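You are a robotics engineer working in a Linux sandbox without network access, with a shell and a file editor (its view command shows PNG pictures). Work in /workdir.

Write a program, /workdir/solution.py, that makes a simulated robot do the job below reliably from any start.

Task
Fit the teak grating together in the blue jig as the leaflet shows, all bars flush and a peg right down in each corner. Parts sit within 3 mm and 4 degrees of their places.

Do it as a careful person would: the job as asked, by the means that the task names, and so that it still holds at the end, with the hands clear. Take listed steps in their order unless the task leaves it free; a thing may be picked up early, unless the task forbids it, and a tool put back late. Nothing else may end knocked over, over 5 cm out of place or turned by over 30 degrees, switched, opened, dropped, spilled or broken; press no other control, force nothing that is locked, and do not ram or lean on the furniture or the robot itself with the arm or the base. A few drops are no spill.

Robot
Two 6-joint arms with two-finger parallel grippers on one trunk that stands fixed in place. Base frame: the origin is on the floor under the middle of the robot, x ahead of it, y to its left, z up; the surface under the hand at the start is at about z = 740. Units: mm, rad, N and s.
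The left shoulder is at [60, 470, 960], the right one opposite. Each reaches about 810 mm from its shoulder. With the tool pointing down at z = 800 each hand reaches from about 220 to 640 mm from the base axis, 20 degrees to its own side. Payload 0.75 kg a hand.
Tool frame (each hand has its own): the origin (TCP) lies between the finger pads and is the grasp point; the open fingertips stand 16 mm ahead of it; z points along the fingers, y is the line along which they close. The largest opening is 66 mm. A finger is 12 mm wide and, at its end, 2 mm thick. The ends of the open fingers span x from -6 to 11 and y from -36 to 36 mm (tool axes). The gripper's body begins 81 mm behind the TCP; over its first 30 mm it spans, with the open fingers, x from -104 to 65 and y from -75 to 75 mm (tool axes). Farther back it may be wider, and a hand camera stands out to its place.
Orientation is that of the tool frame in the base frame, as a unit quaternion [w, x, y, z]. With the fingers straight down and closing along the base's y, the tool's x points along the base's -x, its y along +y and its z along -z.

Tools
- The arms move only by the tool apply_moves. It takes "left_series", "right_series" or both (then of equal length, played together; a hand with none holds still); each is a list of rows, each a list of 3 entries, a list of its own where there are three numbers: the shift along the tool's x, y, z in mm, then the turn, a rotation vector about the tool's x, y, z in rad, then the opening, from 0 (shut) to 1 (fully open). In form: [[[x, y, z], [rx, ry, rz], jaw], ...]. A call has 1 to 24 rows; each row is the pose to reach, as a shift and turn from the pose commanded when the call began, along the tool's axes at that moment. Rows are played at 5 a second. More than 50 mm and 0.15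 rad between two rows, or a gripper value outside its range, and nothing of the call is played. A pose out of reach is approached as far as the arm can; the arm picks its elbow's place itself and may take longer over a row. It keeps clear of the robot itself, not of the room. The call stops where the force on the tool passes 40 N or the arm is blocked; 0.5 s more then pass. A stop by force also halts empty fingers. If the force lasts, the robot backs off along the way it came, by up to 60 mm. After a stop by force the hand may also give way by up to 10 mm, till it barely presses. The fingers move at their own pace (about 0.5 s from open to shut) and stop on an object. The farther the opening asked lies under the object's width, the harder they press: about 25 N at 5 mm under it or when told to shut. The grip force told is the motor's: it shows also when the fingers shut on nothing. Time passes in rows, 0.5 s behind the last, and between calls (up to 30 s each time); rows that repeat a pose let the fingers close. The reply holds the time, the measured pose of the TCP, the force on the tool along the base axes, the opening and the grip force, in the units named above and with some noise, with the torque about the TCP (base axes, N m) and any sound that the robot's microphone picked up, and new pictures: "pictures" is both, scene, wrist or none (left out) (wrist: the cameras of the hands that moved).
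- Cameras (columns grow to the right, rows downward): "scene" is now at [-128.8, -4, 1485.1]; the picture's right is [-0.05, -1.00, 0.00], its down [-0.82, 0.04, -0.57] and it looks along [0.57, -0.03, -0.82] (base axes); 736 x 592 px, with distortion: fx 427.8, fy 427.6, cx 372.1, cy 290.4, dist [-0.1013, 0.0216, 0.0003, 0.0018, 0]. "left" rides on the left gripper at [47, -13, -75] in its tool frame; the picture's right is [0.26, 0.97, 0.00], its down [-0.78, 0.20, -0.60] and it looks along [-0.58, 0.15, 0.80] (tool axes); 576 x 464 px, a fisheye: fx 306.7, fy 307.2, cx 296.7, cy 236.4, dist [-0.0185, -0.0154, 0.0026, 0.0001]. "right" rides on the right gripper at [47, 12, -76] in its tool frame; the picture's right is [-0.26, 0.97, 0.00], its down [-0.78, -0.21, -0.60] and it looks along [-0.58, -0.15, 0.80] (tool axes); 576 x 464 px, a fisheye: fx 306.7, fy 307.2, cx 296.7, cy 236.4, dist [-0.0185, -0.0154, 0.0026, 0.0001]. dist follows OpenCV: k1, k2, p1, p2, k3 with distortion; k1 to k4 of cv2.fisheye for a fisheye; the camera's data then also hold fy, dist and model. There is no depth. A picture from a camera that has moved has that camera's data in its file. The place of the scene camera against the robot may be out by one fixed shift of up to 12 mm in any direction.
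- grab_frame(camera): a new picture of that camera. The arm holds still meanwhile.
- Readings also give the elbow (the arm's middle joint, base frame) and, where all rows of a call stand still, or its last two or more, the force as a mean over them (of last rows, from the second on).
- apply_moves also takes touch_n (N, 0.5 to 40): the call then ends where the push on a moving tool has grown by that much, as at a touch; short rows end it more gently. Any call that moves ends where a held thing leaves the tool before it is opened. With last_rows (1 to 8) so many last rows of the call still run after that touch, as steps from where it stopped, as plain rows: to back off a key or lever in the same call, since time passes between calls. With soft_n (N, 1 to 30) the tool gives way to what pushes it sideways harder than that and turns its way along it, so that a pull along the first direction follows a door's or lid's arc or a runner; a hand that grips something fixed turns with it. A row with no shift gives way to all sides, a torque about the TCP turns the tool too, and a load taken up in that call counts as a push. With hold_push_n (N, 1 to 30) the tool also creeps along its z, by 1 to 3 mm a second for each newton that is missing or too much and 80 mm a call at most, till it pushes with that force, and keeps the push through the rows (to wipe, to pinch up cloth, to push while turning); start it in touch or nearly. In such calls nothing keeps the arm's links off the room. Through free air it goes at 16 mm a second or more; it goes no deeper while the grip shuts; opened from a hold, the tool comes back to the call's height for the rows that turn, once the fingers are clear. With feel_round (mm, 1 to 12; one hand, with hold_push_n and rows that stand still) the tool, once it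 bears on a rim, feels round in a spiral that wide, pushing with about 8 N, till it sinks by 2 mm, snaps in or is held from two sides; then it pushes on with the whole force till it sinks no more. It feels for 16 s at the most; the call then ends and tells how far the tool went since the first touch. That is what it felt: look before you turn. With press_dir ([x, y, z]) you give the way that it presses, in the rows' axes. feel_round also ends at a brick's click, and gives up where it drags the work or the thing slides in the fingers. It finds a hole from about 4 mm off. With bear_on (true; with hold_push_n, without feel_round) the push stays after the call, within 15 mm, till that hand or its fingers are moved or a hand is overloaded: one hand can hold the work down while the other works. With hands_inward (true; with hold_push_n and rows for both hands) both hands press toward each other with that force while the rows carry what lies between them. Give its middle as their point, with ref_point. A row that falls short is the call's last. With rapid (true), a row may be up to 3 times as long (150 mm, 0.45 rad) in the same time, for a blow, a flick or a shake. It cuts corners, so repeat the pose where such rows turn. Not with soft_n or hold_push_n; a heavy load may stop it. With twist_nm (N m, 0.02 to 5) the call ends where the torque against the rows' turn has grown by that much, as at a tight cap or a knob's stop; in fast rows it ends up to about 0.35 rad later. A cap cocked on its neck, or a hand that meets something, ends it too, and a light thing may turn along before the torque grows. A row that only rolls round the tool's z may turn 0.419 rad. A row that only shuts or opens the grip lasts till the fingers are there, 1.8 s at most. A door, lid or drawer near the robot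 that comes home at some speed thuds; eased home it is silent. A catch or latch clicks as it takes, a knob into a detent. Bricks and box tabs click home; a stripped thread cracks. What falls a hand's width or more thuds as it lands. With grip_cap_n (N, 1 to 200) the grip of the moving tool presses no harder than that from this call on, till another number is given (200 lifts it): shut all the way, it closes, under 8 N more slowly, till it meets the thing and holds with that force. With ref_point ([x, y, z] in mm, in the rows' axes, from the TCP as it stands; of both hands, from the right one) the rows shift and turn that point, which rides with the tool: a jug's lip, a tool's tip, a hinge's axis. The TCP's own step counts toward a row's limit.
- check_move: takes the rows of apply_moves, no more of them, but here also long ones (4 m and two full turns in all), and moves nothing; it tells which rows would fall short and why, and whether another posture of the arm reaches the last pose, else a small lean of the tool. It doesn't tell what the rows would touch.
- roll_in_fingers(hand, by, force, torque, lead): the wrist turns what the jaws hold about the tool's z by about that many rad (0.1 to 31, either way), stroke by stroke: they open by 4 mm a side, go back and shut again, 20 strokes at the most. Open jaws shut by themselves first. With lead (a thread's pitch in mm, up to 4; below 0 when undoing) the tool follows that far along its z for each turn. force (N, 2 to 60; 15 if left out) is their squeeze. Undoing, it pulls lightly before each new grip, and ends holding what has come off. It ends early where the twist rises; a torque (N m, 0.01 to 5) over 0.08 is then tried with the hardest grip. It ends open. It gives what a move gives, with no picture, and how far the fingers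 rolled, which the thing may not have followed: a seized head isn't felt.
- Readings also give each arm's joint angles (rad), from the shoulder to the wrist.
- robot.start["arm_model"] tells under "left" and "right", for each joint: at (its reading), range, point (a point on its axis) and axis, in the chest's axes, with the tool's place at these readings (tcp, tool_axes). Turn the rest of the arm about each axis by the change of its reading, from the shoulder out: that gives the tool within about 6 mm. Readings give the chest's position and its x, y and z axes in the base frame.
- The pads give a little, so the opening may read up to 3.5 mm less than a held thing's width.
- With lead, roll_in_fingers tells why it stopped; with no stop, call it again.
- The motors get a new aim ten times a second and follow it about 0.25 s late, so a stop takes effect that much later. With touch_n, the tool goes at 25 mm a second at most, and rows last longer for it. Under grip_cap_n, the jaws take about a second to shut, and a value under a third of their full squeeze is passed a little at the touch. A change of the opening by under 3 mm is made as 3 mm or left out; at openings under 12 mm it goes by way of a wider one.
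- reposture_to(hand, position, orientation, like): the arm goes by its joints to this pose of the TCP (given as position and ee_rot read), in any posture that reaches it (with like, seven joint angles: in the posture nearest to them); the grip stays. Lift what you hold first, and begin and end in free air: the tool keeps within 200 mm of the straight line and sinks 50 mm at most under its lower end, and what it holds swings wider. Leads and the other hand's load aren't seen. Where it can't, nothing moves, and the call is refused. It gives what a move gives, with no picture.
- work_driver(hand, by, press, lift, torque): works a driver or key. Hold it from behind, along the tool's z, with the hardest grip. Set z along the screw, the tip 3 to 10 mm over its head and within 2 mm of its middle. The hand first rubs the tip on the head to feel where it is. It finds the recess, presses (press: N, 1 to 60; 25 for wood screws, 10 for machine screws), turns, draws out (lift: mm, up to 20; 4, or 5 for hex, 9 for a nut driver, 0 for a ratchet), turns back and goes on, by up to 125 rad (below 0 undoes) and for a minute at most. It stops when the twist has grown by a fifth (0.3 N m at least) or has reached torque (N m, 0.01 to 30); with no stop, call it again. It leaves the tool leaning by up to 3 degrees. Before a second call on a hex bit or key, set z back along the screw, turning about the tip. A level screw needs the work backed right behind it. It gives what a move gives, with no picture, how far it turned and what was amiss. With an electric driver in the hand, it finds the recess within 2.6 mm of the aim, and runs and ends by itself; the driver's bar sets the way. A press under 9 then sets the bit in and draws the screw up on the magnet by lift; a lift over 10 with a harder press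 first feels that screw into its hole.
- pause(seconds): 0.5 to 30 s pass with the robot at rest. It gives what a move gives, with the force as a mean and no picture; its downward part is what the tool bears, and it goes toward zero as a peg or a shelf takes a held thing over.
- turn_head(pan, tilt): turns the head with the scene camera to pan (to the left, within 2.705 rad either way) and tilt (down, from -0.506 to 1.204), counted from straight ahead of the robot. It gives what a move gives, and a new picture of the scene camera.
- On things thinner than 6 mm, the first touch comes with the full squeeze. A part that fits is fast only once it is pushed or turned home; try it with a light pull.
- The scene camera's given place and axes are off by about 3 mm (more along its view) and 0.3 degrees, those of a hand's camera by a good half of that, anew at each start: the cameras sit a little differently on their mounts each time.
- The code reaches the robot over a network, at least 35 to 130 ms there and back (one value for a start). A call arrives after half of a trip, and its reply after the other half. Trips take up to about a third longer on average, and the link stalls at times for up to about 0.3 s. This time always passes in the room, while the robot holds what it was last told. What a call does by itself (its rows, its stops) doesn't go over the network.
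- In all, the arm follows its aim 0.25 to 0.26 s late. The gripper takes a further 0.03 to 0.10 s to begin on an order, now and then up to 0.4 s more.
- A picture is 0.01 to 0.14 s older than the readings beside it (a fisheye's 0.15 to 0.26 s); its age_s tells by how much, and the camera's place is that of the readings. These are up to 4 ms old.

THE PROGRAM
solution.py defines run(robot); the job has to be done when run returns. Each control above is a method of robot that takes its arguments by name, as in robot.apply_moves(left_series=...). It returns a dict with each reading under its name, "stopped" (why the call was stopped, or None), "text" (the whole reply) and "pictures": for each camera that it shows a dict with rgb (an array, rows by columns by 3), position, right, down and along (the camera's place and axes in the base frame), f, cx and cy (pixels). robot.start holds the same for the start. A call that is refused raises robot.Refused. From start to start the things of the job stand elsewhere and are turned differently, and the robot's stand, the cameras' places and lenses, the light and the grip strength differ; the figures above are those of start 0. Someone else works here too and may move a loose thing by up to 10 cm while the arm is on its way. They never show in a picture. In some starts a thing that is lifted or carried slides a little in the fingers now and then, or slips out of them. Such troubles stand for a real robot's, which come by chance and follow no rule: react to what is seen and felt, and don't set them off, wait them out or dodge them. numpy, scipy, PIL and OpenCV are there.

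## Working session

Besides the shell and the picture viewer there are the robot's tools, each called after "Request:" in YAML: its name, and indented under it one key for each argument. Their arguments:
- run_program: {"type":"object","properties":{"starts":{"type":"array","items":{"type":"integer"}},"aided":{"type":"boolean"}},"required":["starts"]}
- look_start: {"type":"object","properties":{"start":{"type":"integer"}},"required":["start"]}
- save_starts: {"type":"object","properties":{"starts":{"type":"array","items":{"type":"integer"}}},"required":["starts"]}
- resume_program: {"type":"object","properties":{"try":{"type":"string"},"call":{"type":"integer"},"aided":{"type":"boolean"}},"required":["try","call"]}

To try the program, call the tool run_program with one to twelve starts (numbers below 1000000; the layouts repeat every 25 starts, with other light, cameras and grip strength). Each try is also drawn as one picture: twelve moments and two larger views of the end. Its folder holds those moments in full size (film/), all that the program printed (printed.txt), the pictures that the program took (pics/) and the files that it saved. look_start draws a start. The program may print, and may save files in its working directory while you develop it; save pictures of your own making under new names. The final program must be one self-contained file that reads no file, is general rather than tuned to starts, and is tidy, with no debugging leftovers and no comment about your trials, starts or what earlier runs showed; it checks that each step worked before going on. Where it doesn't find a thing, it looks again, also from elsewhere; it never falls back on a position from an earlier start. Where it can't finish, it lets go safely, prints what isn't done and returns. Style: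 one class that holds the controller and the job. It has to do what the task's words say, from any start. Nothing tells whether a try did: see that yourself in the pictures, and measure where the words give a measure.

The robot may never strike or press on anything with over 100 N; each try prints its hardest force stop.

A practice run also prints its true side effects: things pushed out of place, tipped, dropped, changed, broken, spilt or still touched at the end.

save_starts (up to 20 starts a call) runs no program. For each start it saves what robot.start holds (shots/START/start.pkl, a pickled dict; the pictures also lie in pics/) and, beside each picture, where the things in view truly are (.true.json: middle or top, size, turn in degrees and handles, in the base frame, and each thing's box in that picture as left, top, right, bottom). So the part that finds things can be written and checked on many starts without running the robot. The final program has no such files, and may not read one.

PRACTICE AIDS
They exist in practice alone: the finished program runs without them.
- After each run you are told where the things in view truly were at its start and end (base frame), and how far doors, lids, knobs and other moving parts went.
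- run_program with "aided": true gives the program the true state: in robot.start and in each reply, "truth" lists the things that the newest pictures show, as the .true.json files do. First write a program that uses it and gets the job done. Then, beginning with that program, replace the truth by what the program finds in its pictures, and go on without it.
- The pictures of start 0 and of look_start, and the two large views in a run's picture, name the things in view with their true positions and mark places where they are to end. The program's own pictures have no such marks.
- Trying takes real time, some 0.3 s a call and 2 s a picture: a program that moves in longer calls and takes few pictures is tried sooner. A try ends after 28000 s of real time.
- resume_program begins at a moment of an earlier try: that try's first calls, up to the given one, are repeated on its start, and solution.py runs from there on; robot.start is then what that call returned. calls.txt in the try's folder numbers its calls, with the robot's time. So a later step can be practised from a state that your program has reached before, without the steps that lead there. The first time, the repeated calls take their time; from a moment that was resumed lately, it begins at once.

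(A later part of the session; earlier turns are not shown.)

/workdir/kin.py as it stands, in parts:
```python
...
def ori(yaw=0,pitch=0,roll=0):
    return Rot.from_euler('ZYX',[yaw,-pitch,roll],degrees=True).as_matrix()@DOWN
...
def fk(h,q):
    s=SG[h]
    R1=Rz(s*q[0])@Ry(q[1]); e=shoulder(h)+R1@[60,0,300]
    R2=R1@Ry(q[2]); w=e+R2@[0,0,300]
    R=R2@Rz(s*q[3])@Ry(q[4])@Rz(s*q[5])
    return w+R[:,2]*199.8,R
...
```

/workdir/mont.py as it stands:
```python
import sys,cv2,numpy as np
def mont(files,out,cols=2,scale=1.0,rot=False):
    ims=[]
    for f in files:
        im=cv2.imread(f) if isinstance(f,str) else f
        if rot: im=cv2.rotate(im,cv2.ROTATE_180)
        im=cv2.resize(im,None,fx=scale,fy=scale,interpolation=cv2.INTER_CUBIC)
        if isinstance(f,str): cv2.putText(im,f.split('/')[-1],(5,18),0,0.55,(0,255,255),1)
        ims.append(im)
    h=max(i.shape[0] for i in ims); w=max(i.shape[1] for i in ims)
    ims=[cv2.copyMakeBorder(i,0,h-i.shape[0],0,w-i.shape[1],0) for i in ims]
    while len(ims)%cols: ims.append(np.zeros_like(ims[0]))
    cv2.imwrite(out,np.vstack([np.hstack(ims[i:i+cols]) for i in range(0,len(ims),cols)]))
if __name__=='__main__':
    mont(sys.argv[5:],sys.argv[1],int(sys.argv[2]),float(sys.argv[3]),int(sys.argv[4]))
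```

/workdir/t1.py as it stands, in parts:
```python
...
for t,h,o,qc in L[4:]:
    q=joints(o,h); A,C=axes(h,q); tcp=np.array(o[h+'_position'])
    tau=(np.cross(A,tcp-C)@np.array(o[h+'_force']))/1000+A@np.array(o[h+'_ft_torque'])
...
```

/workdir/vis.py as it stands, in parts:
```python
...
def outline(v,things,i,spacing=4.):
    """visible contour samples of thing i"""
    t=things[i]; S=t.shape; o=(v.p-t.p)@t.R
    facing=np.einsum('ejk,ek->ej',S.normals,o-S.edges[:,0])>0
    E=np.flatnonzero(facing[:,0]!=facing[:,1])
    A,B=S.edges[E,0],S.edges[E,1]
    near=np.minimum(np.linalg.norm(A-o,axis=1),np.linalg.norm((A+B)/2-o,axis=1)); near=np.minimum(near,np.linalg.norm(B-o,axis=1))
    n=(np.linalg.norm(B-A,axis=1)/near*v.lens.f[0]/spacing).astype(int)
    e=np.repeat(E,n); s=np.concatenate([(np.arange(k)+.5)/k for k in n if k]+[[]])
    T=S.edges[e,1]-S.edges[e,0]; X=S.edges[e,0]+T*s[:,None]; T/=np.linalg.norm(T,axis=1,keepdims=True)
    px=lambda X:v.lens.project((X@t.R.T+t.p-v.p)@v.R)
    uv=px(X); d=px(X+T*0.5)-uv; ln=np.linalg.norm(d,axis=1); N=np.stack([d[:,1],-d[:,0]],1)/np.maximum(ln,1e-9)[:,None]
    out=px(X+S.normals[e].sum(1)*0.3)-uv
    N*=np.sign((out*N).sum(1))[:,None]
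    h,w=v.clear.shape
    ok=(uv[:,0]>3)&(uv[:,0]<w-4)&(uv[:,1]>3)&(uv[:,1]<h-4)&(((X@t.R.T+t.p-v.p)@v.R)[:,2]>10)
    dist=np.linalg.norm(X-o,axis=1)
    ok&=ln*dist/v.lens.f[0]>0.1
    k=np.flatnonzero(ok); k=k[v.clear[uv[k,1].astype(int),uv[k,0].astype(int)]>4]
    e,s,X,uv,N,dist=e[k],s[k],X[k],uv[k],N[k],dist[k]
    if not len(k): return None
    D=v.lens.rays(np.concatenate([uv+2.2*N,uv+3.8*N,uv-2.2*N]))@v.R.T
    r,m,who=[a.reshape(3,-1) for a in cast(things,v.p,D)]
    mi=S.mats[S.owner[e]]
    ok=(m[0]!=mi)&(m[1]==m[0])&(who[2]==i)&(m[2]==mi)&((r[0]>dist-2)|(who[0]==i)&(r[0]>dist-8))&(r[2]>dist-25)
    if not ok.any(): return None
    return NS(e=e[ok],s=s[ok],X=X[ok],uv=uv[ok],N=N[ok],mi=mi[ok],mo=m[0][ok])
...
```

View /workdir/v/a.png

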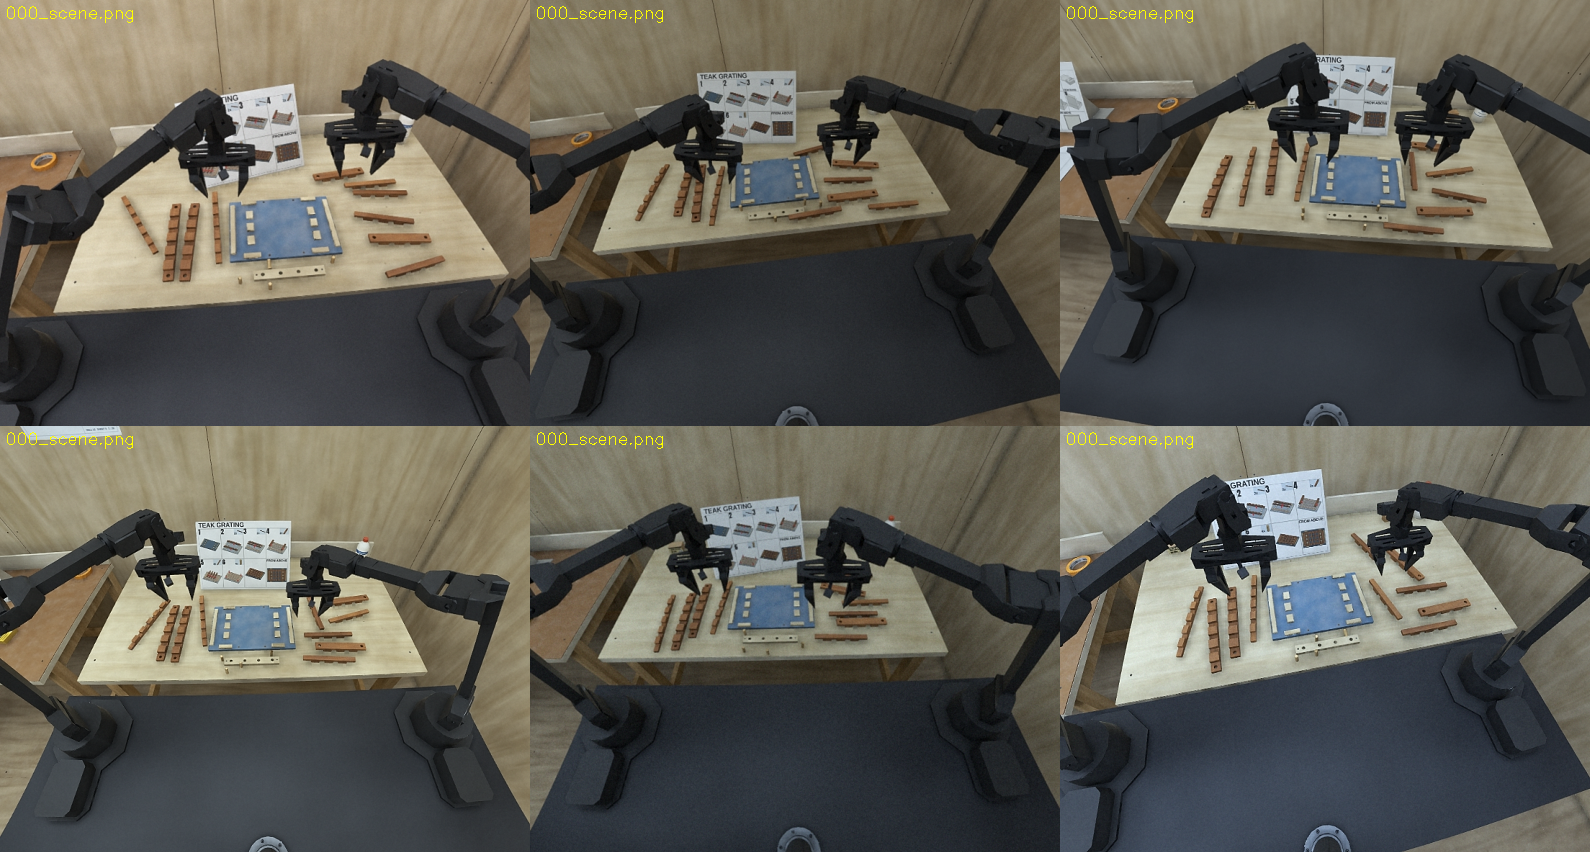

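```bash
mkdir -p /workdir/src && cd /workdir && cat > src/a_geom.py <<'E'
"""Fits the teak grating together in its jig.

Every part is found by fitting a model of its outline to the pictures. The arms are first
calibrated against the jig; each part is then picked, measured in the hand, steered over its
place, lowered, and checked before the next one is fetched.
Units are mm and rad; poses are 4 x 4 matrices in the base frame.
"""
from itertools import product
from types import SimpleNamespace as Record

import cv2
import numpy as np
from scipy.spatial.transform import Rotation

# ---------------------------------------------------------------------------- poses


def shift(x=0.0, y=0.0, z=0.0):
    pose = np.eye(4)
    pose[:3, 3] = x, y, z
    return pose


def turn(axis, angle):
    """Rotation about the x (0), y (1) or z (2) axis."""
    pose, a, b = np.eye(4), (axis + 1) % 3, (axis + 2) % 3
    pose[a, a] = pose[b, b] = np.cos(angle)
    pose[b, a], pose[a, b] = np.sin(angle), -np.sin(angle)
    return pose


def from_twist(twist):
    """Pose from a shift followed by a rotation vector."""
    pose = shift(*twist[:3])
    pose[:3, :3] = cv2.Rodrigues(np.array(twist[3:], float))[0]
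    return pose


def to_twist(pose):
    return np.r_[pose[:3, 3], Rotation.from_matrix(pose[:3, :3]).as_rotvec()]


def inverse(pose):
    result = np.eye(4)
    result[:3, :3] = pose[:3, :3].T
    result[:3, 3] = -pose[:3, 3] @ pose[:3, :3]
    return result


def carry(pose, points):
    return points @ pose[:3, :3].T + pose[:3, 3]


def difference(pose, reference):
    """Shift and turn, along the base axes, that take the reference to the pose."""
    rotation = Rotation.from_matrix(pose[:3, :3] @ reference[:3, :3].T)
    return np.r_[pose[:3, 3] - reference[:3, 3], rotation.as_rotvec()]


def heading(vector):
    return np.arctan2(vector[1], vector[0])


def unit(vectors):
    return vectors / np.maximum(np.linalg.norm(vectors, axis=-1, keepdims=True), 1e-9)


def hand_down(yaw, pitch=0.0, lean=0.0):
    """Fingers down, hand camera looking along yaw, the fingers pitched forward."""
    return turn(2, yaw) @ turn(0, lean) @ turn(1, np.pi - pitch)


# ---------------------------------------------------------------------------- the arms

UPPER_ARM, ELBOW_OFFSET, FOREARM, HAND = 300.0, 60.0, 300.0, 199.8
JOINT_LOW = np.array([-3.0, -1.7, 0.36, -3.0, 0.12, -3.02])
JOINT_HIGH = np.array([3.0, 1.215, 2.9, 3.0, 2.17, 3.02])
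CAMERA_MOUNT = {"left": (47.1, -12.55, -74.95, -0.5433, -0.4186, 1.2640),
                "right": (47.25, 12.65, -74.75, -0.4478, -0.5822, 1.7592)}
FULL_OPENING, FINGER_TIP = 66.0, 17.6
# Errors of an arm: joint offsets, sag of three joints, place of its base, place of its tool.
CALIBRATION_SPREAD = np.r_[[0.04] * 6, [0.01] * 3, [6.0] * 3, [0.006] * 3, [0.6] * 3, [0.003] * 3]


def shoulder(side):
    """side is 1 for the left arm and -1 for the right one."""
    return np.array([60.0, 470.0 * side, 960.0])


def forward(side, q):
    """Tool pose at the six joint angles."""
    pose = shift(*shoulder(side)) @ turn(2, -side * q[0]) @ turn(1, q[1])
    pose = pose @ shift(ELBOW_OFFSET, 0, UPPER_ARM) @ turn(1, q[2]) @ shift(z=FOREARM)
    return pose @ turn(2, -side * q[3]) @ turn(1, q[4]) @ turn(2, -side * q[5]) @ shift(z=HAND)


def backward(side, pose):
    """Joint angles for a tool pose. Beyond reach the elbow angle falls below its limit."""
    wrist = pose[:3, 3] - HAND * pose[:3, 2] - shoulder(side)
    upper, skew = np.hypot(UPPER_ARM, ELBOW_OFFSET), np.arctan2(ELBOW_OFFSET, UPPER_ARM)
    cosine = (wrist @ wrist - upper ** 2 - FOREARM ** 2) / (2 * upper * FOREARM)
    bend = np.arccos(np.clip(cosine, -1, 1))
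    slope = np.arctan2(np.hypot(wrist[0], wrist[1]), wrist[2])
    lift = slope - np.arctan2(FOREARM * np.sin(bend), upper + FOREARM * np.cos(bend)) - skew
    rest = (turn(2, heading(wrist)) @ turn(1, lift + bend + skew))[:3, :3].T @ pose[:3, :3]
    return np.array([-side * heading(wrist), lift, bend + skew, -side * heading(rest[:, 2]),
                     np.arccos(np.clip(rest[2, 2], -1, 1)),
                     -side * np.arctan2(rest[2, 1], -rest[2, 0])])


def joint_errors(q, errors):
    """How far the true joint angles lie from their readings."""
    upper, fore = np.sin(q[1] + 0.2), np.sin(q[1] + q[2])
    hand = np.sin(q[1] + q[2] + q[4] * np.cos(q[3]))
    sag = errors[6:9] * [upper + 0.6 * fore + 0.2 * hand, fore + 0.35 * hand, hand]
    return errors[:6] + [0, sag[0], sag[1], 0, sag[2], 0]


def base_error(side, errors):
    return shift(*shoulder(side)) @ from_twist(errors[9:15]) @ shift(*-shoulder(side))


def true_forward(side, q, errors):
    return (base_error(side, errors) @ forward(side, q + joint_errors(q, errors))
            @ from_twist(errors[15:]))


def true_backward(side, pose, errors):
    q = backward(side, inverse(base_error(side, errors)) @ pose @ inverse(from_twist(errors[15:])))
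    return q - joint_errors(q - joint_errors(q, errors), errors)


def slack(q):
    """Distance of the joints from their nearest limit."""
    return min((q - JOINT_LOW).min(), (JOINT_HIGH - q).min())


def jacobian(function, x, step=1e-5):
    """Derivative of a pose-valued function."""
    here = function(x)
    return np.array([difference(function(x + d), here) for d in step * np.eye(len(x))]).T / step


E
cat > src/b_parts.py <<'E'
# ---------------------------------------------------------------------------- the parts

TABLE, PLATE, BAR_HEIGHT, PEG_LENGTH, PEG_RADIUS = 740.0, 12.0, 20.0, 30.0, 5.0
PALE, BLUE, TEAK, OAK = range(4)
# log(red / green) and log(blue / green) of each material
CHROMA = np.array([[0.06, -0.21], [-0.26, 0.28], [0.45, -0.36], [0.2, -0.42]])


def solid(rings):
    """Edges of a convex solid through stacked rings of corners, with their faces' normals."""
    corners, n, top = np.concatenate(rings).astype(float), len(rings[0]), len(rings) - 1
    faces = [list(range(n))[::-1], list(range(top * n, top * n + n))]
    faces += [[k + i, k + (i + 1) % n, k + n + (i + 1) % n, k + n + i]
              for k in range(0, top * n, n) for i in range(n)]
    sides = {}
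    for face in faces:
        a, b, c, d = corners[face[:4]]
        for edge in zip(face, face[1:] + face[:1]):
            sides.setdefault(tuple(sorted(edge)), []).append(unit(np.cross(c - a, d - b)))
    return corners[np.array(list(sides))], np.array(list(sides.values()))


def block(centre, half, bottom, top, chamfer=(0.0, 0.0)):
    def ring(z, inset):
        return [[*(np.add(centre, np.subtract(half, inset) * corner)), z]
                for corner in ((-1, -1), (1, -1), (1, 1), (-1, 1))]
    return solid([ring(bottom, 0), ring(top - max(*chamfer, 0.5), 0), ring(top, chamfer)])


def model(solids, materials, axes=np.eye(3)):
    """A part made of solids; each is also bounded by slabs along the axes, for ray casting."""
    spans = [edges.reshape(-1, 3) @ axes.T for edges, _ in solids]
    return Record(edges=np.concatenate([edges for edges, _ in solids]),
                  normals=np.concatenate([normals for _, normals in solids]),
                  edge_material=np.repeat(materials, [len(edges) for edges, _ in solids]),
                  materials=np.array(materials), axes=axes,
                  slabs=np.array([[span.min(0), span.max(0)] for span in spans]))


def jig_model():
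    """The plate lies on the table, its long axis along x, with fences and guide blocks on it."""
    guides = [((154.3 * s, 0), (8, 96)) for s in (-1, 1)]
    guides += [((100 * s, 104.3 * t), (25, 8)) for s in (-1, 1) for t in (-1, 1)]
    guides += [((100 * s, 50 * t), (11, 15.7)) for s in (-1, 1) for t in (-1, 0, 1)]
    return model([block((0, 0), (166, 116), 0, PLATE)]
                 + [block(*guide, PLATE, PLATE + 8, (2, 2)) for guide in guides],
                 [BLUE] + [PALE] * len(guides))


def bar_model(length, width):
    """Along x. Long bars have their teeth up, short ones down."""
    reach, up = (100, 1) if length > 200 else (50, -1)
    solids = [block((0, 0), (length / 2, width / 2), -BAR_HEIGHT / 2, 0)]
    solids += [block((x, 0), (15.6, width / 2), 0, BAR_HEIGHT / 2, (1.3, 0))
               for x in range(-reach, reach + 1, 50)]
    flip = np.array([1, up, up])
    bar = model([(edges * flip, normals * flip) for edges, normals in solids], [TEAK] * len(solids))
    bar.half = np.array([length, width, BAR_HEIGHT]) / 2
    return bar


def peg_model():
    """Along z."""
    angles = np.arange(16) * np.pi / 8
    around = np.c_[np.cos(angles), np.sin(angles), 0 * angles]
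    rings = [around * (PEG_RADIUS - inset) + [0, 0, end * (PEG_LENGTH / 2 - back)]
             for end, inset, back in ((-1, 1, 0), (-1, 0, 1), (1, 0, 1), (1, 1, 0))]
    peg = model([solid(rings)], [OAK], np.r_[around[:8], [[0, 0, 1]]])
    peg.half = np.array([PEG_RADIUS, PEG_RADIUS, PEG_LENGTH / 2])
    return peg


MODELS = {"jig": jig_model(), "peg": peg_model(),
          "long frame rail": bar_model(292, 30), "long bearer": bar_model(292, 18),
          "short frame rail": bar_model(192, 30), "cross slat": bar_model(192, 18)}


def thing(kind, pose):
    return Record(kind=kind, model=MODELS[kind], pose=pose)


def leaflet_steps():
    """Kind and pose in the jig of every part, in the order of assembly."""
    level, across = PLATE + BAR_HEIGHT / 2, turn(2, np.pi / 2)
    steps = [("long frame rail", shift(0, y, level)) for y in (-81, 81)]
    steps += [("long bearer", shift(0, y, level)) for y in (-25, 25)]
    steps += [("short frame rail", shift(x, 0, level) @ across) for x in (131, -131)]
    steps += [("cross slat", shift(x, 0, level) @ across) for x in (75, 25, -25, -75)]
    return steps + [("peg", shift(x, y, PLATE + PEG_LENGTH / 2))
                    for y in (-81, 81) for x in (131, -131)]


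E
cat > src/c_vision.py <<'E'
# ---------------------------------------------------------------------------- pictures


def make_view(picture):
    """A picture with its lens and pose, and how far each pixel lies from the black robot."""
    rgb = picture["rgb"].astype(np.float32)
    smooth = cv2.GaussianBlur(rgb, (0, 0), 1.2)
    red, green, blue = np.moveaxis(smooth, 2, 0)
    value = smooth.max(2)
    dark = (value < 0.36 * np.percentile(value, 85)) & (red < 1.22 * green + 2) & (blue < 1.45 * red + 4)
    dark = cv2.morphologyEx(dark.astype(np.uint8), cv2.MORPH_OPEN, np.ones((7, 7), np.uint8))
    pose = shift(*picture["position"])
    axes = np.array([picture["right"], picture["down"], picture["along"]], float).T
    pose[:3, :3] = Rotation.from_matrix(axes).as_matrix()
    return Record(rgb=rgb, pose=pose, fisheye=picture["model"] == "fisheye",
                  focal=np.array([picture["f"], picture["fy"]]), dist=np.array(picture["dist"], float),
                  centre=np.array([picture["cx"], picture["cy"]]),
                  clear=cv2.distanceTransform(np.pad(1 - dark, 1), cv2.DIST_L2, 3)[1:-1, 1:-1])


def project(view, points):
    """Pixels of points in the base frame; what lies behind the camera lands far outside."""
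    local, k = carry(inverse(view.pose), points), view.dist
    if view.fisheye:
        radius = np.maximum(np.hypot(local[..., 0], local[..., 1]), 1e-9)
        angle = np.arctan2(radius, local[..., 2])
        bent = angle * np.polyval([*k[::-1], 1], np.minimum(angle ** 2, 2))
        return local[..., :2] * (bent / radius)[..., None] * view.focal + view.centre
    x, y = np.moveaxis(local[..., :2] / np.maximum(local[..., 2:], 1e-3), -1, 0)
    r2 = np.minimum(x * x + y * y, 3)
    gain = np.polyval([k[4], k[1], k[0], 1], r2)
    return np.stack([x * gain + 2 * k[2] * x * y + k[3] * (r2 + 2 * x * x),
                     y * gain + 2 * k[3] * x * y + k[2] * (r2 + 2 * y * y)], -1) * view.focal + view.centre


def rays(view, pixels):
    """Directions in the base frame through a list of pixels."""
    flat = (pixels - view.centre) / view.focal
    if view.fisheye:
        angle = bent = np.linalg.norm(flat, axis=1, keepdims=True)
        for _ in range(6):
            angle = bent / np.polyval([*view.dist[::-1], 1], np.minimum(angle ** 2, 2))
        local = np.c_[unit(flat) * np.sin(angle), np.cos(angle)]
    else:
        flat = cv2.undistortPoints(flat[:, None], np.eye(3), view.dist)[:, 0]
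        local = unit(np.c_[flat, np.ones(len(flat))])
    return local @ view.pose[:3, :3].T


def sample(image, pixels):
    """The image at a two-dimensional array of pixels; zero outside it."""
    return cv2.remap(image, np.clip(pixels, -9, 9999).astype(np.float32), None, cv2.INTER_LINEAR)


def chroma(rgb):
    logs = np.log(rgb + 6)
    return logs[..., ::2] - logs[..., 1:2]


def cast(scene, origin, directions):
    """Range, material and index of what each ray meets first; pale wood if it meets nothing."""
    nearest = np.full(len(directions), np.inf)
    material, index = np.full(len(directions), PALE), np.full(len(directions), -1)
    for i, item in enumerate(scene):
        axes = item.pose[:3, :3] @ item.model.axes.T
        slabs = item.model.slabs - (origin - item.pose[:3, 3]) @ axes
        rate = 1 / (directions @ axes + 1e-12)
        a, b = slabs[:, 0].min(0) * rate, slabs[:, 1].max(0) * rate
        near = np.flatnonzero(np.maximum(np.minimum(a, b).max(1), 0) < np.maximum(a, b).min(1))
        a, b = slabs[:, 0] * rate[near, None], slabs[:, 1] * rate[near, None]
        enter, leave = np.minimum(a, b).max(2), np.maximum(a, b).min(2)
        enter[(enter >= leave) | (enter <= 0)] = np.inf
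        hit = enter.min(1) < nearest[near]
        nearest[near[hit]], index[near[hit]] = enter.min(1)[hit], i
        material[near[hit]] = item.model.materials[enter.argmin(1)[hit]]
    return nearest, material, index


def outline(view, scene, item, spacing):
    """Points on the item's contour that the camera should see against another material."""
    shape, eye = item.model, carry(inverse(item.pose), view.pose[:3, 3])
    facing = np.einsum("ejk,ek->ej", shape.normals, eye - shape.edges[:, 0]) > 0
    edge = np.flatnonzero(facing[:, 0] != facing[:, 1])
    a, b = shape.edges[edge, 0], shape.edges[edge, 1]
    closest = np.linalg.norm(np.array([a, b, (a + b) / 2]) - eye, axis=2).min(0)
    counts = np.round(np.linalg.norm(b - a, axis=1) / closest * view.focal[0] / spacing).astype(int)
    if not counts.any():
        return None
    edge, a, b = (np.repeat(values, counts, 0) for values in (edge, a, b))
    local = a + (b - a) * np.concatenate([(np.arange(n) + 0.5) / n for n in counts if n])[:, None]
    pixel, ahead, outside = project(view, carry(item.pose, np.array(
        [local, local + 0.5 * unit(b - a), local + 0.3 * shape.normals[edge].sum(1)])))
    normal = unit((ahead - pixel)[:, ::-1] * [1, -1])
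    normal *= np.sign(((outside - pixel) * normal).sum(1))[:, None]
    distance = np.linalg.norm(local - eye, axis=1)
    keep = sample(view.clear, pixel[None])[0] > 4
    keep &= np.linalg.norm(ahead - pixel, axis=1) * distance > 0.1 * view.focal[0]
    if not keep.any():
        return None
    edge, local, pixel, normal, distance = (v[keep] for v in (edge, local, pixel, normal, distance))
    probes = rays(view, np.concatenate([pixel + step * normal for step in (2.2, 3.8, -2.2)]))
    ranges, material, index = (v.reshape(3, -1) for v in cast(scene, view.pose[:3, 3], probes))
    own, me = shape.edge_material[edge], [other is item for other in scene].index(True)
    keep = (material[0] != own) & (material[1] == material[0]) & (material[2] == own) & (index[2] == me)
    keep &= (ranges[0] > distance - np.where(index[0] == me, 8, 2)) & (ranges[2] > distance - 25)
    if not keep.any():
        return None
    return Record(item=item, local=local[keep], pixel=pixel[keep], normal=normal[keep],
                  contrast=(CHROMA[own] - CHROMA[material[0]])[keep])


def steepest(profiles):
    """Where each profile rises most, in samples from its middle."""
    rise = np.diff(profiles, axis=1)
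    rise = np.maximum(rise - 0.25 * rise.max(1, keepdims=True), 0) + 1e-9
    return rise @ (np.arange(rise.shape[1]) - (rise.shape[1] - 1) / 2) / rise.sum(1)


def seek_edges(view, contour, reach):
    """Looks across each contour point for the expected change of colour."""
    steps, rows = np.arange(-reach - 4, reach + 5), np.arange(len(contour.pixel))
    lines = contour.pixel[:, None] + steps[:, None] * contour.normal[:, None]
    along = (contour.normal[:, ::-1] * [-1, 1])[:, None]
    colours = sum(sample(view.rgb, lines + k * along) for k in (-1.2, 0, 1.2)) / 3
    free = sample(view.clear, lines) > 2
    likeness = np.einsum("nsk,nk->ns", chroma(colours), contour.contrast)
    likeness /= (contour.contrast ** 2).sum(1)[:, None]

    def at(values, k):
        return values[:, 4 + k:len(steps) - 4 + k]
    change = sum(at(likeness, -k) - at(likeness, k) for k in (1, 2, 3)) / 3
    change *= at(free, -3) & at(free, 0) & at(free, 3)
    best = (np.minimum(change, 1 + 0.2 * change) * (1 - 0.35 * (steps[4:-4] / reach) ** 2)).argmax(1)
    near = colours[rows[:, None], best[:, None] + np.arange(1, 8)]
    inner, outer = unit(near[:, :2].mean(1)), near[:, -2:].mean(1)
    telling = outer - inner * (inner * outer).sum(1)[:, None]
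    offset = best - reach + steepest(np.einsum("nsk,nk->ns", near, telling))
    contour.found = (change[rows, best] > 0.33) & (best > 0) & (best < 2 * reach)
    contour.seen = contour.pixel + contour.normal * offset[:, None]


def misfit(view, points, normals, seen):
    """Pixel error across each edge, and its change with a move of the edge's point."""
    pixels = project(view, points + np.r_[np.zeros((1, 3)), 0.05 * np.eye(3)][:, None])
    across = (pixels * normals).sum(2)
    return (seen * normals).sum(1) - across[0], (across[1:] - across[0]).T / 0.05


def twist_gradient(frame, points, gradient):
    """Turns a gradient for moves of points into one for a twist of the frame they ride on."""
    gradient = gradient @ frame[:3, :3]
    return np.c_[gradient, np.cross(carry(inverse(frame), points), gradient)]


def freedom(item, spread, frame=None):
    """Lets a fit move the item (or the view) by a twist of the frame, with that prior spread."""
    covariance = np.diag(np.square(spread)) if np.ndim(spread) == 1 else spread
    return Record(item=item, start=item.pose, frame=item.pose if frame is None else frame,
                  prior=np.linalg.inv(covariance + 1e-10 * np.eye(6)))


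def fit(view, scene, items, freedoms, reaches):
    """Moves what is free until the items' outlines lie on the picture's edges.

    Each item is told how many of its contour points are in sight and how many were met.
    Returns the information that the picture holds on the twists.
    """
    twists = np.zeros(6 * len(freedoms))
    prior = np.zeros((len(twists), len(twists)))
    for k, free in enumerate(freedoms):
        prior[6 * k:6 * k + 6, 6 * k:6 * k + 6] = free.prior
    information = 0 * prior
    for reach in reaches:
        for item in items:
            item.in_sight = item.met = 0
        contours = [outline(view, scene, item, 4 if reach < 6 else 6) for item in items]
        contours = [contour for contour in contours if contour]
        for contour in contours:
            seek_edges(view, contour, reach)
        for sharpness in (1, 1.5, 2.5):
            scale = max(0.5, reach / 3 / sharpness)
            information, pull = 0 * prior, -prior @ twists
            for contour in contours:
                points = carry(contour.item.pose, contour.local)
                error, gradient = misfit(view, points, contour.normal, contour.seen)
                rows = np.zeros((len(error), len(twists)))
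                for k, free in enumerate(freedoms):
                    if free.item is view or free.item is contour.item:
                        rows[:, 6 * k:6 * k + 6] = twist_gradient(
                            free.frame, points, -gradient if free.item is view else gradient)
                weight = contour.found / (1 + (error / scale) ** 2) ** 2 / (2 * scale) ** 2
                information += rows.T @ (rows * weight[:, None])
                pull += rows.T @ (weight * error)
                contour.item.in_sight = len(error)
                contour.item.met = int((contour.found & (abs(error) < 1.3)).sum())
            twists += np.linalg.solve(information + prior, pull)
            for free, twist in zip(freedoms, twists.reshape(-1, 6)):
                free.item.pose = free.frame @ from_twist(twist) @ inverse(free.frame) @ free.start
    return information


def agreement(item):
    """Share of the item's expected contour that the last fit met."""
    return item.met / (item.in_sight + 5)


def fit_mount(picture, nominal, opening):
    """The hand camera's pose in the tool frame, from the outline of the open fingers."""
    view, lines = make_view(picture), []
    for s in (-1, 1):
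        far, near = np.array([[x, s * (opening / 2 + 0.07), FINGER_TIP] for x in (-1.43, 8.4)])
        lines += [(far, [-0.356, 0.097 * s, -1], 2, 26, [-1, -3 * s, 0]),
                  (far, [1, 0, 0], 2, 8, [0, -s, 1]),
                  (near + [0, 2.09 * s, 0], [0.2, 0.432 * s, -1], 2, 26, [1, s, 0.5])]
    points, tangents, outward = np.concatenate(
        [[[start + t * np.array(way), way, out] for t in np.linspace(first, last, 8)]
         for start, way, first, last, out in lines]).transpose(1, 0, 2)
    grey, rows = view.rgb.mean(2), np.arange(len(points))
    prior, twist = np.diag([1.5 ** -2] * 3 + [0.003 ** -2] * 3), np.zeros(6)
    view.pose = nominal
    for reach in (20, 16, 12, 8, 6, 4, 3, 3):
        pixel, ahead, outside = project(view, np.array(
            [points, points + 0.3 * tangents, points + 0.2 * outward]))
        normal = unit((ahead - pixel)[:, ::-1] * [1, -1])
        normal *= np.sign(((outside - pixel) * normal).sum(1))[:, None]
        shades = sample(grey, pixel[:, None] + np.arange(-reach - 3, reach + 4)[:, None] * normal[:, None])
        rise = np.log((shades[:, 5:-1] + 10) / (shades[:, 1:-5] + 10))
        best = rise.argmax(1)
        offset = best - reach + steepest(shades[rows[:, None], best[:, None] + np.arange(7)])
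        error, gradient = misfit(view, points, normal, pixel + normal * offset[:, None])
        gradient = twist_gradient(nominal, points, -gradient)
        weight = 4 * (rise.max(1) > 0.6) / (1 + (error / max(0.5, reach / 3)) ** 2) ** 2
        twist += np.linalg.solve(gradient.T @ (gradient * weight[:, None]) + prior,
                                 gradient.T @ (weight * error) - prior @ twist)
        view.pose = nominal @ from_twist(twist)
    return view.pose, np.mean(abs(error) < 1)


E
cat > t4.py <<'E'
import pickle,time
exec(''.join(open(f'src/{n}.py').read() for n in ('a_geom','b_parts','c_vision')))
np.set_printoptions(linewidth=200,suppress=True,precision=2)
import kin
q=np.array([.3,.5,1.2,.2,1.1,-.7])
for h,s in(('left',1),('right',-1)):
    p,R=kin.fk(h,q); T=forward(s,q); print(abs(T[:3,3]-p).max(),abs(T[:3,:3]-R).max(),backward(s,T)-q)
    e=CALIBRATION_SPREAD*np.random.randn(21); print((true_backward(s,true_forward(s,q,e),e)-q)*1000)
print(abs(hand_down(.3,.4)[:3,:3]-kin.ori(np.degrees(.3),np.degrees(.4))).max())
for s in range(1,12):
    S=pickle.load(open(f'shots/{s}/start.pkl','rb'))
    for h in('left','right'):
        N=from_twist(CAMERA_MOUNT[h]); M,f=fit_mount(S['pictures'][h],N,S[h+'_width'])
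        print(s,h,difference(M,N)*[1,1,1,1e3,1e3,1e3],round(f,2))
print({k:v for k,v in S.items() if k not in('pictures','text','arm_model')}); print({k:v for k,v in S['pictures']['left'].items() if k!='rgb'})
E
python t4.py
```

```text
0.0 0.0 [ 0.  0. -0. -0.  0.  0.]
[-0. -0. -0.  0. -0. -0.]
0.0 0.0 [ 0.  0. -0. -0.  0.  0.]
[ 0.  0.  0. -0. -0.  0.]
1.1102230246251565e-16
1 left [-0.51 -1.24 -1.02 -0.1  -1.05 -1.41] 0.96
1 right [ 0.59 -0.57 -0.46 -0.7  -0.25  1.44] 1.0
2 left [-1.61  0.62  4.41 -0.71  0.34 -2.1 ] 0.96
2 right [-1.85  1.35  1.18  0.95  0.3  -1.3 ] 0.98
3 left [ 1.88  1.27  0.84 -1.78  1.94 -0.53] 1.0
3 right [ 0.03  0.91  0.17 -0.18 -1.26 -0.74] 0.98
4 left [ 1.16  1.01  0.   -1.24  0.11 -0.42] 0.98
4 right [ 0.31  0.93 -2.21 -0.44  0.25  0.26] 1.0
5 left [-2.11 -0.46  2.44  1.81 -0.65 -3.5 ] 1.0
5 right [-0.25 -0.32  0.23 -1.78  0.26  3.56] 0.98
6 left [-1.8  -1.82  0.07  0.7  -0.04  0.71] 1.0
6 right [ 0.98  0.94 -1.57 -1.54 -0.04  1.75] 0.98
7 left [ 0.73 -0.1   0.24 -2.16  0.8   1.89] 1.0
7 right [ 0.38  0.83 -2.35  0.31 -0.55 -0.09] 1.0
8 left [ 1.74 -0.07 -2.7  -0.54  1.03 -0.99] 0.96
8 right [ 0.35 -1.87 -0.27  2.21  0.34 -0.81] 0.98
9 left [ 0.09  0.5  -0.11 -0.12  0.34 -0.6 ] 0.98
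9 right [-0.83  0.7  -0.34 -1.24 -0.79  2.66] 0.98
10 left [-1.32 -0.85  0.16 -0.65 -0.95 -1.  ] 1.0
10 right [-1.59  0.74 -0.71 -0.12 -0.42 -0.07] 0.92
11 left [ 1.23  0.08  2.05 -0.17  0.4  -1.08] 0.96
11 right [ 0.73  0.05 -0.77 -0.5  -0.09  0.63] 1.0
{'stopped': None, 'time_s': 0.0, 'left_position': [338.3, 104.9, 1039.9], 'left_ee_rot': [-0.004, 0.001, 1.0, 0.005], 'left_force': [-0.6, 0.4, -0.3], 'left_ft_torque': [-0.02, 0.0, 0.02], 'left_width': 66.0, 'left_gripper_force': 0.0, 'left_joint angles': [0.92, 0.365, 0.0, 1.138, 0.0, 1.653, 0.918], 'left_elbow': [158.0, 341.1, 1219.2], 'right_position': [326.9, -136.0, 1051.7], 'right_ee_rot': [-0.003, 0.0, 1.0, -0.004], 'right_force': [0.4, -0.2, 0.9], 'right_ft_torque': [0.02, -0.01, 0.04], 'right_width': 66.0, 'right_gripper_force': 0.0, 'right_joint angles': [0.897, 0.244, 0.0, 1.276, 0.0, 1.634, 0.895], 'right_elbow': [141.0, -368.1, 1236.9], 'chest position': [-0.1, -0.0, 959.9], 'chest axes': [[1.0, 0.0, 0.0], [0.0, 1.0, 0.0], [0.0, 0.0, 1.0]], 'head pan, tilt': [0.113, 0.897]}
{'position': array([ 292. ,   91.6, 1115.2]), 'right': array([-0.26,  0.97,  0.01]), 'down': array([0.78, 0.2 , 0.59]), 'along': array([ 0.57,  0.16, -0.81]), 'f': 306.7, 'cx': 296.7, 'cy': 236.4, 'fy': 307.2, 'dist': array([-0.02, -0.02,  0.  ,  0.  ]), 'model': 'fisheye', 'age_s': 0.223}
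```

```bash
cd /workdir && cat > src/e_arm.py <<'E'
# ---------------------------------------------------------------------------- the job

# What a joint's command must lead its reading by, moving in the negative or positive sense.
FRICTION_LAG = np.array([[-2, -46, -12, -3, -5, -4], [2, -9, 1, 3, 5, 4]]) / 1000
POSE_SPREAD = np.array([0.7, 0.7, 0.7, 0.003, 0.003, 0.003])


class GratingJob:
    """The arms' controller and the job."""

    def __init__(self, robot):
        self.robot = robot
        self.arms = [Record(name=name, side=side, jaw=FULL_OPENING, command=None, held=None,
                            lag=FRICTION_LAG.copy(), mount=from_twist(CAMERA_MOUNT[name]),
                            errors=np.zeros(len(CALIBRATION_SPREAD)), sightings=[],
                            covariance=np.diag(CALIBRATION_SPREAD ** 2), correction=np.eye(4))
                     for name, side in (("left", 1), ("right", -1))]
        self.jig = None
        self.loose, self.fitted = [], []
        self.read(robot.start)

    # ------------------------------------------------------------------------ moving

    def read(self, reply):
        self.reply = reply
        for arm in self.arms:
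            w, x, y, z = reply[arm.name + "_ee_rot"]
            pose = shift(*reply[arm.name + "_position"])
            pose[:3, :3] = Rotation.from_quat([x, y, z, w]).as_matrix()
            arm.q, arm.opening = backward(arm.side, pose), reply[arm.name + "_width"]

    @staticmethod
    def tool(arm, q=None):
        """Where the tool truly is, or would be at the readings q."""
        return arm.correction @ true_forward(arm.side, arm.q if q is None else q, arm.errors)

    @staticmethod
    def joints_for(arm, pose):
        return true_backward(arm.side, inverse(arm.correction) @ pose, arm.errors)

    def reset_command(self, arm):
        """Makes the commanded pose known again, just where the arm stands."""
        arm.command = np.clip(arm.q + FRICTION_LAG.mean(0), JOINT_LOW, JOINT_HIGH)
        pose = forward(arm.side, arm.command)
        x, y, z, w = Rotation.from_matrix(pose[:3, :3]).as_quat().tolist()
        self.read(self.robot.reposture_to(hand=arm.name, position=pose[:3, 3].tolist(),
                                          orientation=[w, x, y, z],
                                          like=self.reply[arm.name + "_joint angles"]))

    def play(self, arm, commands, speed=1.0, rest=1, picture=False):
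        """Commands the joints through these angles; False if the robot stopped the move."""
        rows, last = [], arm.command
        for command in np.clip(commands, JOINT_LOW, JOINT_HIGH):
            step = abs(command - last)
            travel = step @ [700, 700, 450, 120, 120, 0] / 55
            swing = (step[[0, 3, 5]].sum() + abs((command - last)[[1, 2, 4]].sum())) / 0.13
            count = int(max(travel, swing) / speed) + 1
            rows += list(np.linspace(last, command, count + 1)[1:])
            last = command
        rows += [last] * rest
        while rows:
            batch, rows = rows[:24], rows[24:]
            origin = inverse(forward(arm.side, arm.command))
            twists = [to_twist(origin @ forward(arm.side, q)).tolist() for q in batch]
            series = [[twist[:3], twist[3:], arm.jaw / FULL_OPENING] for twist in twists]
            self.read(self.robot.apply_moves(**{arm.name + "_series": series},
                                             pictures="wrist" if picture and not rows else "none"))
            arm.command = batch[-1]
            if self.reply["stopped"]:
                self.reset_command(arm)
                return False
        return True

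    def follow(self, arm, path, **how):
        """Takes the joints' readings along the path, leading each joint by its friction."""
        commands, here, command = [], arm.q, arm.command
        for q in path:
            moving = abs(q - here) > 0.0008
            rising = (q > here).astype(int)
            lag = arm.lag[rising, range(6)]
            taut = np.where(moving, here + lag, command)
            if abs(taut - command).max() > 0.012:
                commands.append(taut)
            command, here = np.where(moving, q + lag, command), np.where(moving, q, here)
            commands.append(command)
        done = self.play(arm, commands, **how)
        lag = np.clip(arm.command - arm.q, FRICTION_LAG[0] - 0.03, FRICTION_LAG[1] + 0.03)
        arm.lag[rising[moving], moving] = lag[moving]
        return done

    def move(self, arm, *poses, **how):
        arm.lag = FRICTION_LAG.copy()
        return self.follow(arm, [self.joints_for(arm, pose) for pose in poses], **how)

    def park(self, arm):
        return self.move(arm, shift(300, 480 * arm.side, 1020) @ hand_down(0))

    # ------------------------------------------------------------------------ seeing

    def scene(self):
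        return [self.jig] + self.fitted + self.loose

    def hand_view(self, arm):
        """A picture from the arm at rest, posed by the arm's readings."""
        if arm.name not in self.reply.get("pictures", {}):
            self.play(arm, [arm.command], rest=0, picture=True)
        view = make_view(self.reply["pictures"][arm.name])
        view.pose = self.tool(arm) @ arm.mount
        return view

    @staticmethod
    def camera_model(arm, q):
        return lambda errors: true_forward(arm.side, q, errors) @ arm.mount

    def camera_freedom(self, arm, view):
        """How far the camera may lie from where the calibration has it."""
        slope = jacobian(self.camera_model(arm, arm.q), arm.errors)
        return freedom(view, slope @ arm.covariance @ slope.T + np.diag(POSE_SPREAD ** 2),
                       shift(*view.pose[:3, 3]))

    def calibrate(self, arm):
        """Fits the arm's errors to all its sightings of the jig."""
        for _ in range(3):
            normal = np.diag(CALIBRATION_SPREAD ** -2)
            pull = -normal @ arm.errors
            for q, pose, weight in arm.sightings:
                camera = self.camera_model(arm, q)
                slope = jacobian(camera, arm.errors)
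                normal = normal + slope.T @ weight @ slope
                pull = pull + slope.T @ weight @ difference(pose, camera(arm.errors))
            arm.covariance = np.linalg.inv(normal)
            arm.errors = arm.errors + arm.covariance @ pull

    def sight_jig(self, arm):
        """Finds the camera's pose from the jig and adds that to the calibration."""
        view = self.hand_view(arm)
        guess = view.pose
        for tilt in ((0, 0), (0.08, 0), (-0.08, 0), (0, 0.08), (0, -0.08)):
            view.pose = guess @ from_twist([0, 0, 0, *tilt, 0])
            reaches = (10, 6, 4, 3) if len(arm.sightings) > 2 else (30, 24, 16, 12, 8, 5, 3, 3)
            information = fit(view, self.scene(), [self.jig], [self.camera_freedom(arm, view)], reaches)
            if self.jig.met > 80 and agreement(self.jig) > 0.6:
                spread = np.linalg.inv(information + 1e-6 * np.eye(6)) + np.diag(POSE_SPREAD ** 2)
                arm.sightings.append((arm.q, view.pose, np.linalg.inv(spread)))
                self.calibrate(arm)
                return view
        return None

    def viewpoint(self, arm, target, yaw, pitch, distance):
        """A tool pose in reach whose camera looks at the target; yaw counts from the arm's line."""
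        outward = unit((target - shoulder(arm.side)) * [1, 1, 0])
        pose = hand_down(heading(outward) + yaw, pitch)
        camera = pose @ arm.mount
        pose[:3, 3] = target - camera[:3, 3] - distance * camera[:3, 2]
        for _ in range(40):
            if slack(self.joints_for(arm, pose)) > 0.1:
                break
            pose[:3, 3] -= 10 * outward
        return pose

E
cat > src/d_search.py <<'E'
# ---------------------------------------------------------------------------- searching the table

CELL = 2.0
GRID_START = np.array([150.0, -760.0])
GRID = np.stack(np.meshgrid(np.arange(400), np.arange(760), indexing="ij"), -1) * CELL + GRID_START


def from_above(view, image, z):
    """The image laid onto the table's grid at height z; rows run along x, columns along y."""
    return sample(image, project(view, np.dstack([GRID, np.full(GRID.shape[:2], z)])))


def likeness(view, material):
    """Per pixel 0 for the pale table and 1 for the material, whatever the colour cast."""
    colours = chroma(cv2.GaussianBlur(view.rgb, (0, 0), 0.6))
    bright = view.rgb[..., 1] > np.percentile(view.rgb[..., 1], 75)
    contrast = CHROMA[material] - CHROMA[PALE]
    share = (colours - np.median(colours[bright], axis=0)) @ contrast / (contrast @ contrast)
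    return np.where(view.clear > 1, share, 0).astype(np.float32)


def find_jig(view):
    blue = (from_above(view, likeness(view, BLUE), TABLE + PLATE) > 0.72).astype(np.uint8)
    blue = cv2.morphologyEx(blue, cv2.MORPH_OPEN, np.ones((3, 3), np.uint8))
    _, labels, stats, _ = cv2.connectedComponentsWithStats(blue)
    for label in 1 + np.argsort(-stats[1:, cv2.CC_STAT_AREA])[:3]:
        centre, size, angle = cv2.minAreaRect(GRID[labels == label].astype(np.float32))
        yaw = np.radians(angle + 90 * (size[0] < size[1])) % np.pi
        jig = thing("jig", shift(*centre, TABLE) @ turn(2, yaw))
        fit(view, [jig], [jig], [freedom(jig, [20, 20, 0, 0, 0, 0.1])], (8, 5, 3, 3))
        if jig.met > 30 and agreement(jig) > 0.5:
            return jig
    return None


E
cat > build.py <<'E'
import sys,glob
core=''.join(open(f).read() for f in sorted(glob.glob('src/[a-z]_*.py')))
open('core.py','w').write(core)
open('solution.py','w').write(core+''.join('\n\n'+open(f).read() for f in sys.argv[1:]))
E
cat > dev1.py <<'E'
import pickle
def run(robot):
    np.set_printoptions(linewidth=200,suppress=True,precision=1)
    J=GratingJob(robot); D=dict(start=robot.start,views=[])
    try:
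        for a in J.arms:
            a.mount,_=fit_mount(robot.start['pictures'][a.name],a.mount,a.opening)
            J.reset_command(a); J.park(a)
        D['scene']=robot.grab_frame(camera='scene')['pictures']['scene']
        J.jig=find_jig(make_view(D['scene'])); print('jig',J.jig.pose[:3,3],np.degrees(heading(J.jig.pose[:3,0])).round(1),J.jig.met,J.jig.in_sight)
        c=J.jig.pose[:3,3]
        for a in J.arms:
            s=a.side
            for dx,dy,yaw,pitch,dist in((-40,0,0,.1,300),(-100,100,.8,-.2,260),(-150,0,-.8,-.25,260),(0,60,.7,.45,190),(-40,0,-.8,.45,210)):
                J.move(a,J.viewpoint(a,c+[dx,dy*s,0],yaw*s,pitch,dist),rest=2,picture=True)
                pred=J.tool(a)@a.mount; P=J.reply['pictures'][a.name]
                v=J.sight_jig(a)
                print(a.name,J.reply['time_s'],J.jig.met,J.jig.in_sight,v and difference(v.pose,pred)*[1,1,1,1e3,1e3,1e3])
                D['views'].append(dict(name=a.name,q=a.q,P=P,pose=v and v.pose,truth=J.reply.get('truth')))
            print(a.errors*np.where(CALIBRATION_SPREAD<.1,1000,1))
            J.park(a)
        D['jig']=J.jig.pose; D['arms']=J.arms
    finally:
        pickle.dump(D,open('data.pkl','wb'))
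E
python build.py dev1.py && cat > t5.py <<'E'
from core import *
import pickle,time
np.set_printoptions(linewidth=200,suppress=True,precision=1)
for s in range(1,12):
    S=pickle.load(open(f'shots/{s}/start.pkl','rb')); t=time.time()
    j=find_jig(make_view(S['pictures']['scene'])); print(s,j and (j.pose[:3,3],np.degrees(heading(j.pose[:3,0])).round(1),j.met,j.in_sight),round(time.time()-t,2))
E
python t5.py
```

```text
1 None 0.23
2 (array([574.7,  -5.6, 740. ]), np.float64(90.0), 165, 170) 0.14
3 (array([520.2, -55.2, 740. ]), np.float64(89.9), 165, 210) 0.14
4 None 0.19
5 None 0.18
6 (array([468.1,  91.4, 740. ]), np.float64(89.8), 235, 245) 0.14
7 (array([574.1,  -7.3, 740. ]), np.float64(90.1), 159, 168) 0.14
8 (array([579.7,  89.6, 740. ]), np.float64(90.1), 156, 158) 0.14
9 (array([527.9,  42.1, 740. ]), np.float64(89.8), 203, 206) 0.14
10 None 0.19
11 None 0.18
```

```bash
cd /workdir && cat > t5.py <<'E'
from core import *
from mont import mont
import pickle,time
ims=[]
for s in (1,4,5,10,11,2):
    S=pickle.load(open(f'shots/{s}/start.pkl','rb')); v=make_view(S['pictures']['scene'])
    a=from_above(v,likeness(v,BLUE),752); b=from_above(v,likeness(v,TEAK),752)
    print(np.percentile(a[a>.4],[10,50,90]),np.percentile(b[b>.4],[10,50,90]))
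    ims.append(np.clip(np.dstack([a,0*a,b])*200,0,255).astype(np.uint8))
mont(ims,'v/a.png',2,.9,1)
E
python t5.py
```

```text
[0.55275064 0.69051948 0.77747512] [0.46064416 0.67680979 0.8772444 ]
[0.54796307 0.71072662 0.79965299] [0.43861018 0.61351687 0.84847571]
[0.44114667 0.48468417 0.76743793] [0.44261941 0.64462036 0.82798746]
[0.43303364 0.48249274 0.75716026] [0.44243556 0.60727584 0.82395941]
[0.47735581 0.72622538 0.82538742] [0.4470055  0.61831391 0.82292471]
[0.47344292 0.70703155 0.8146325 ] [0.43670076 0.60669148 0.83612823]
```

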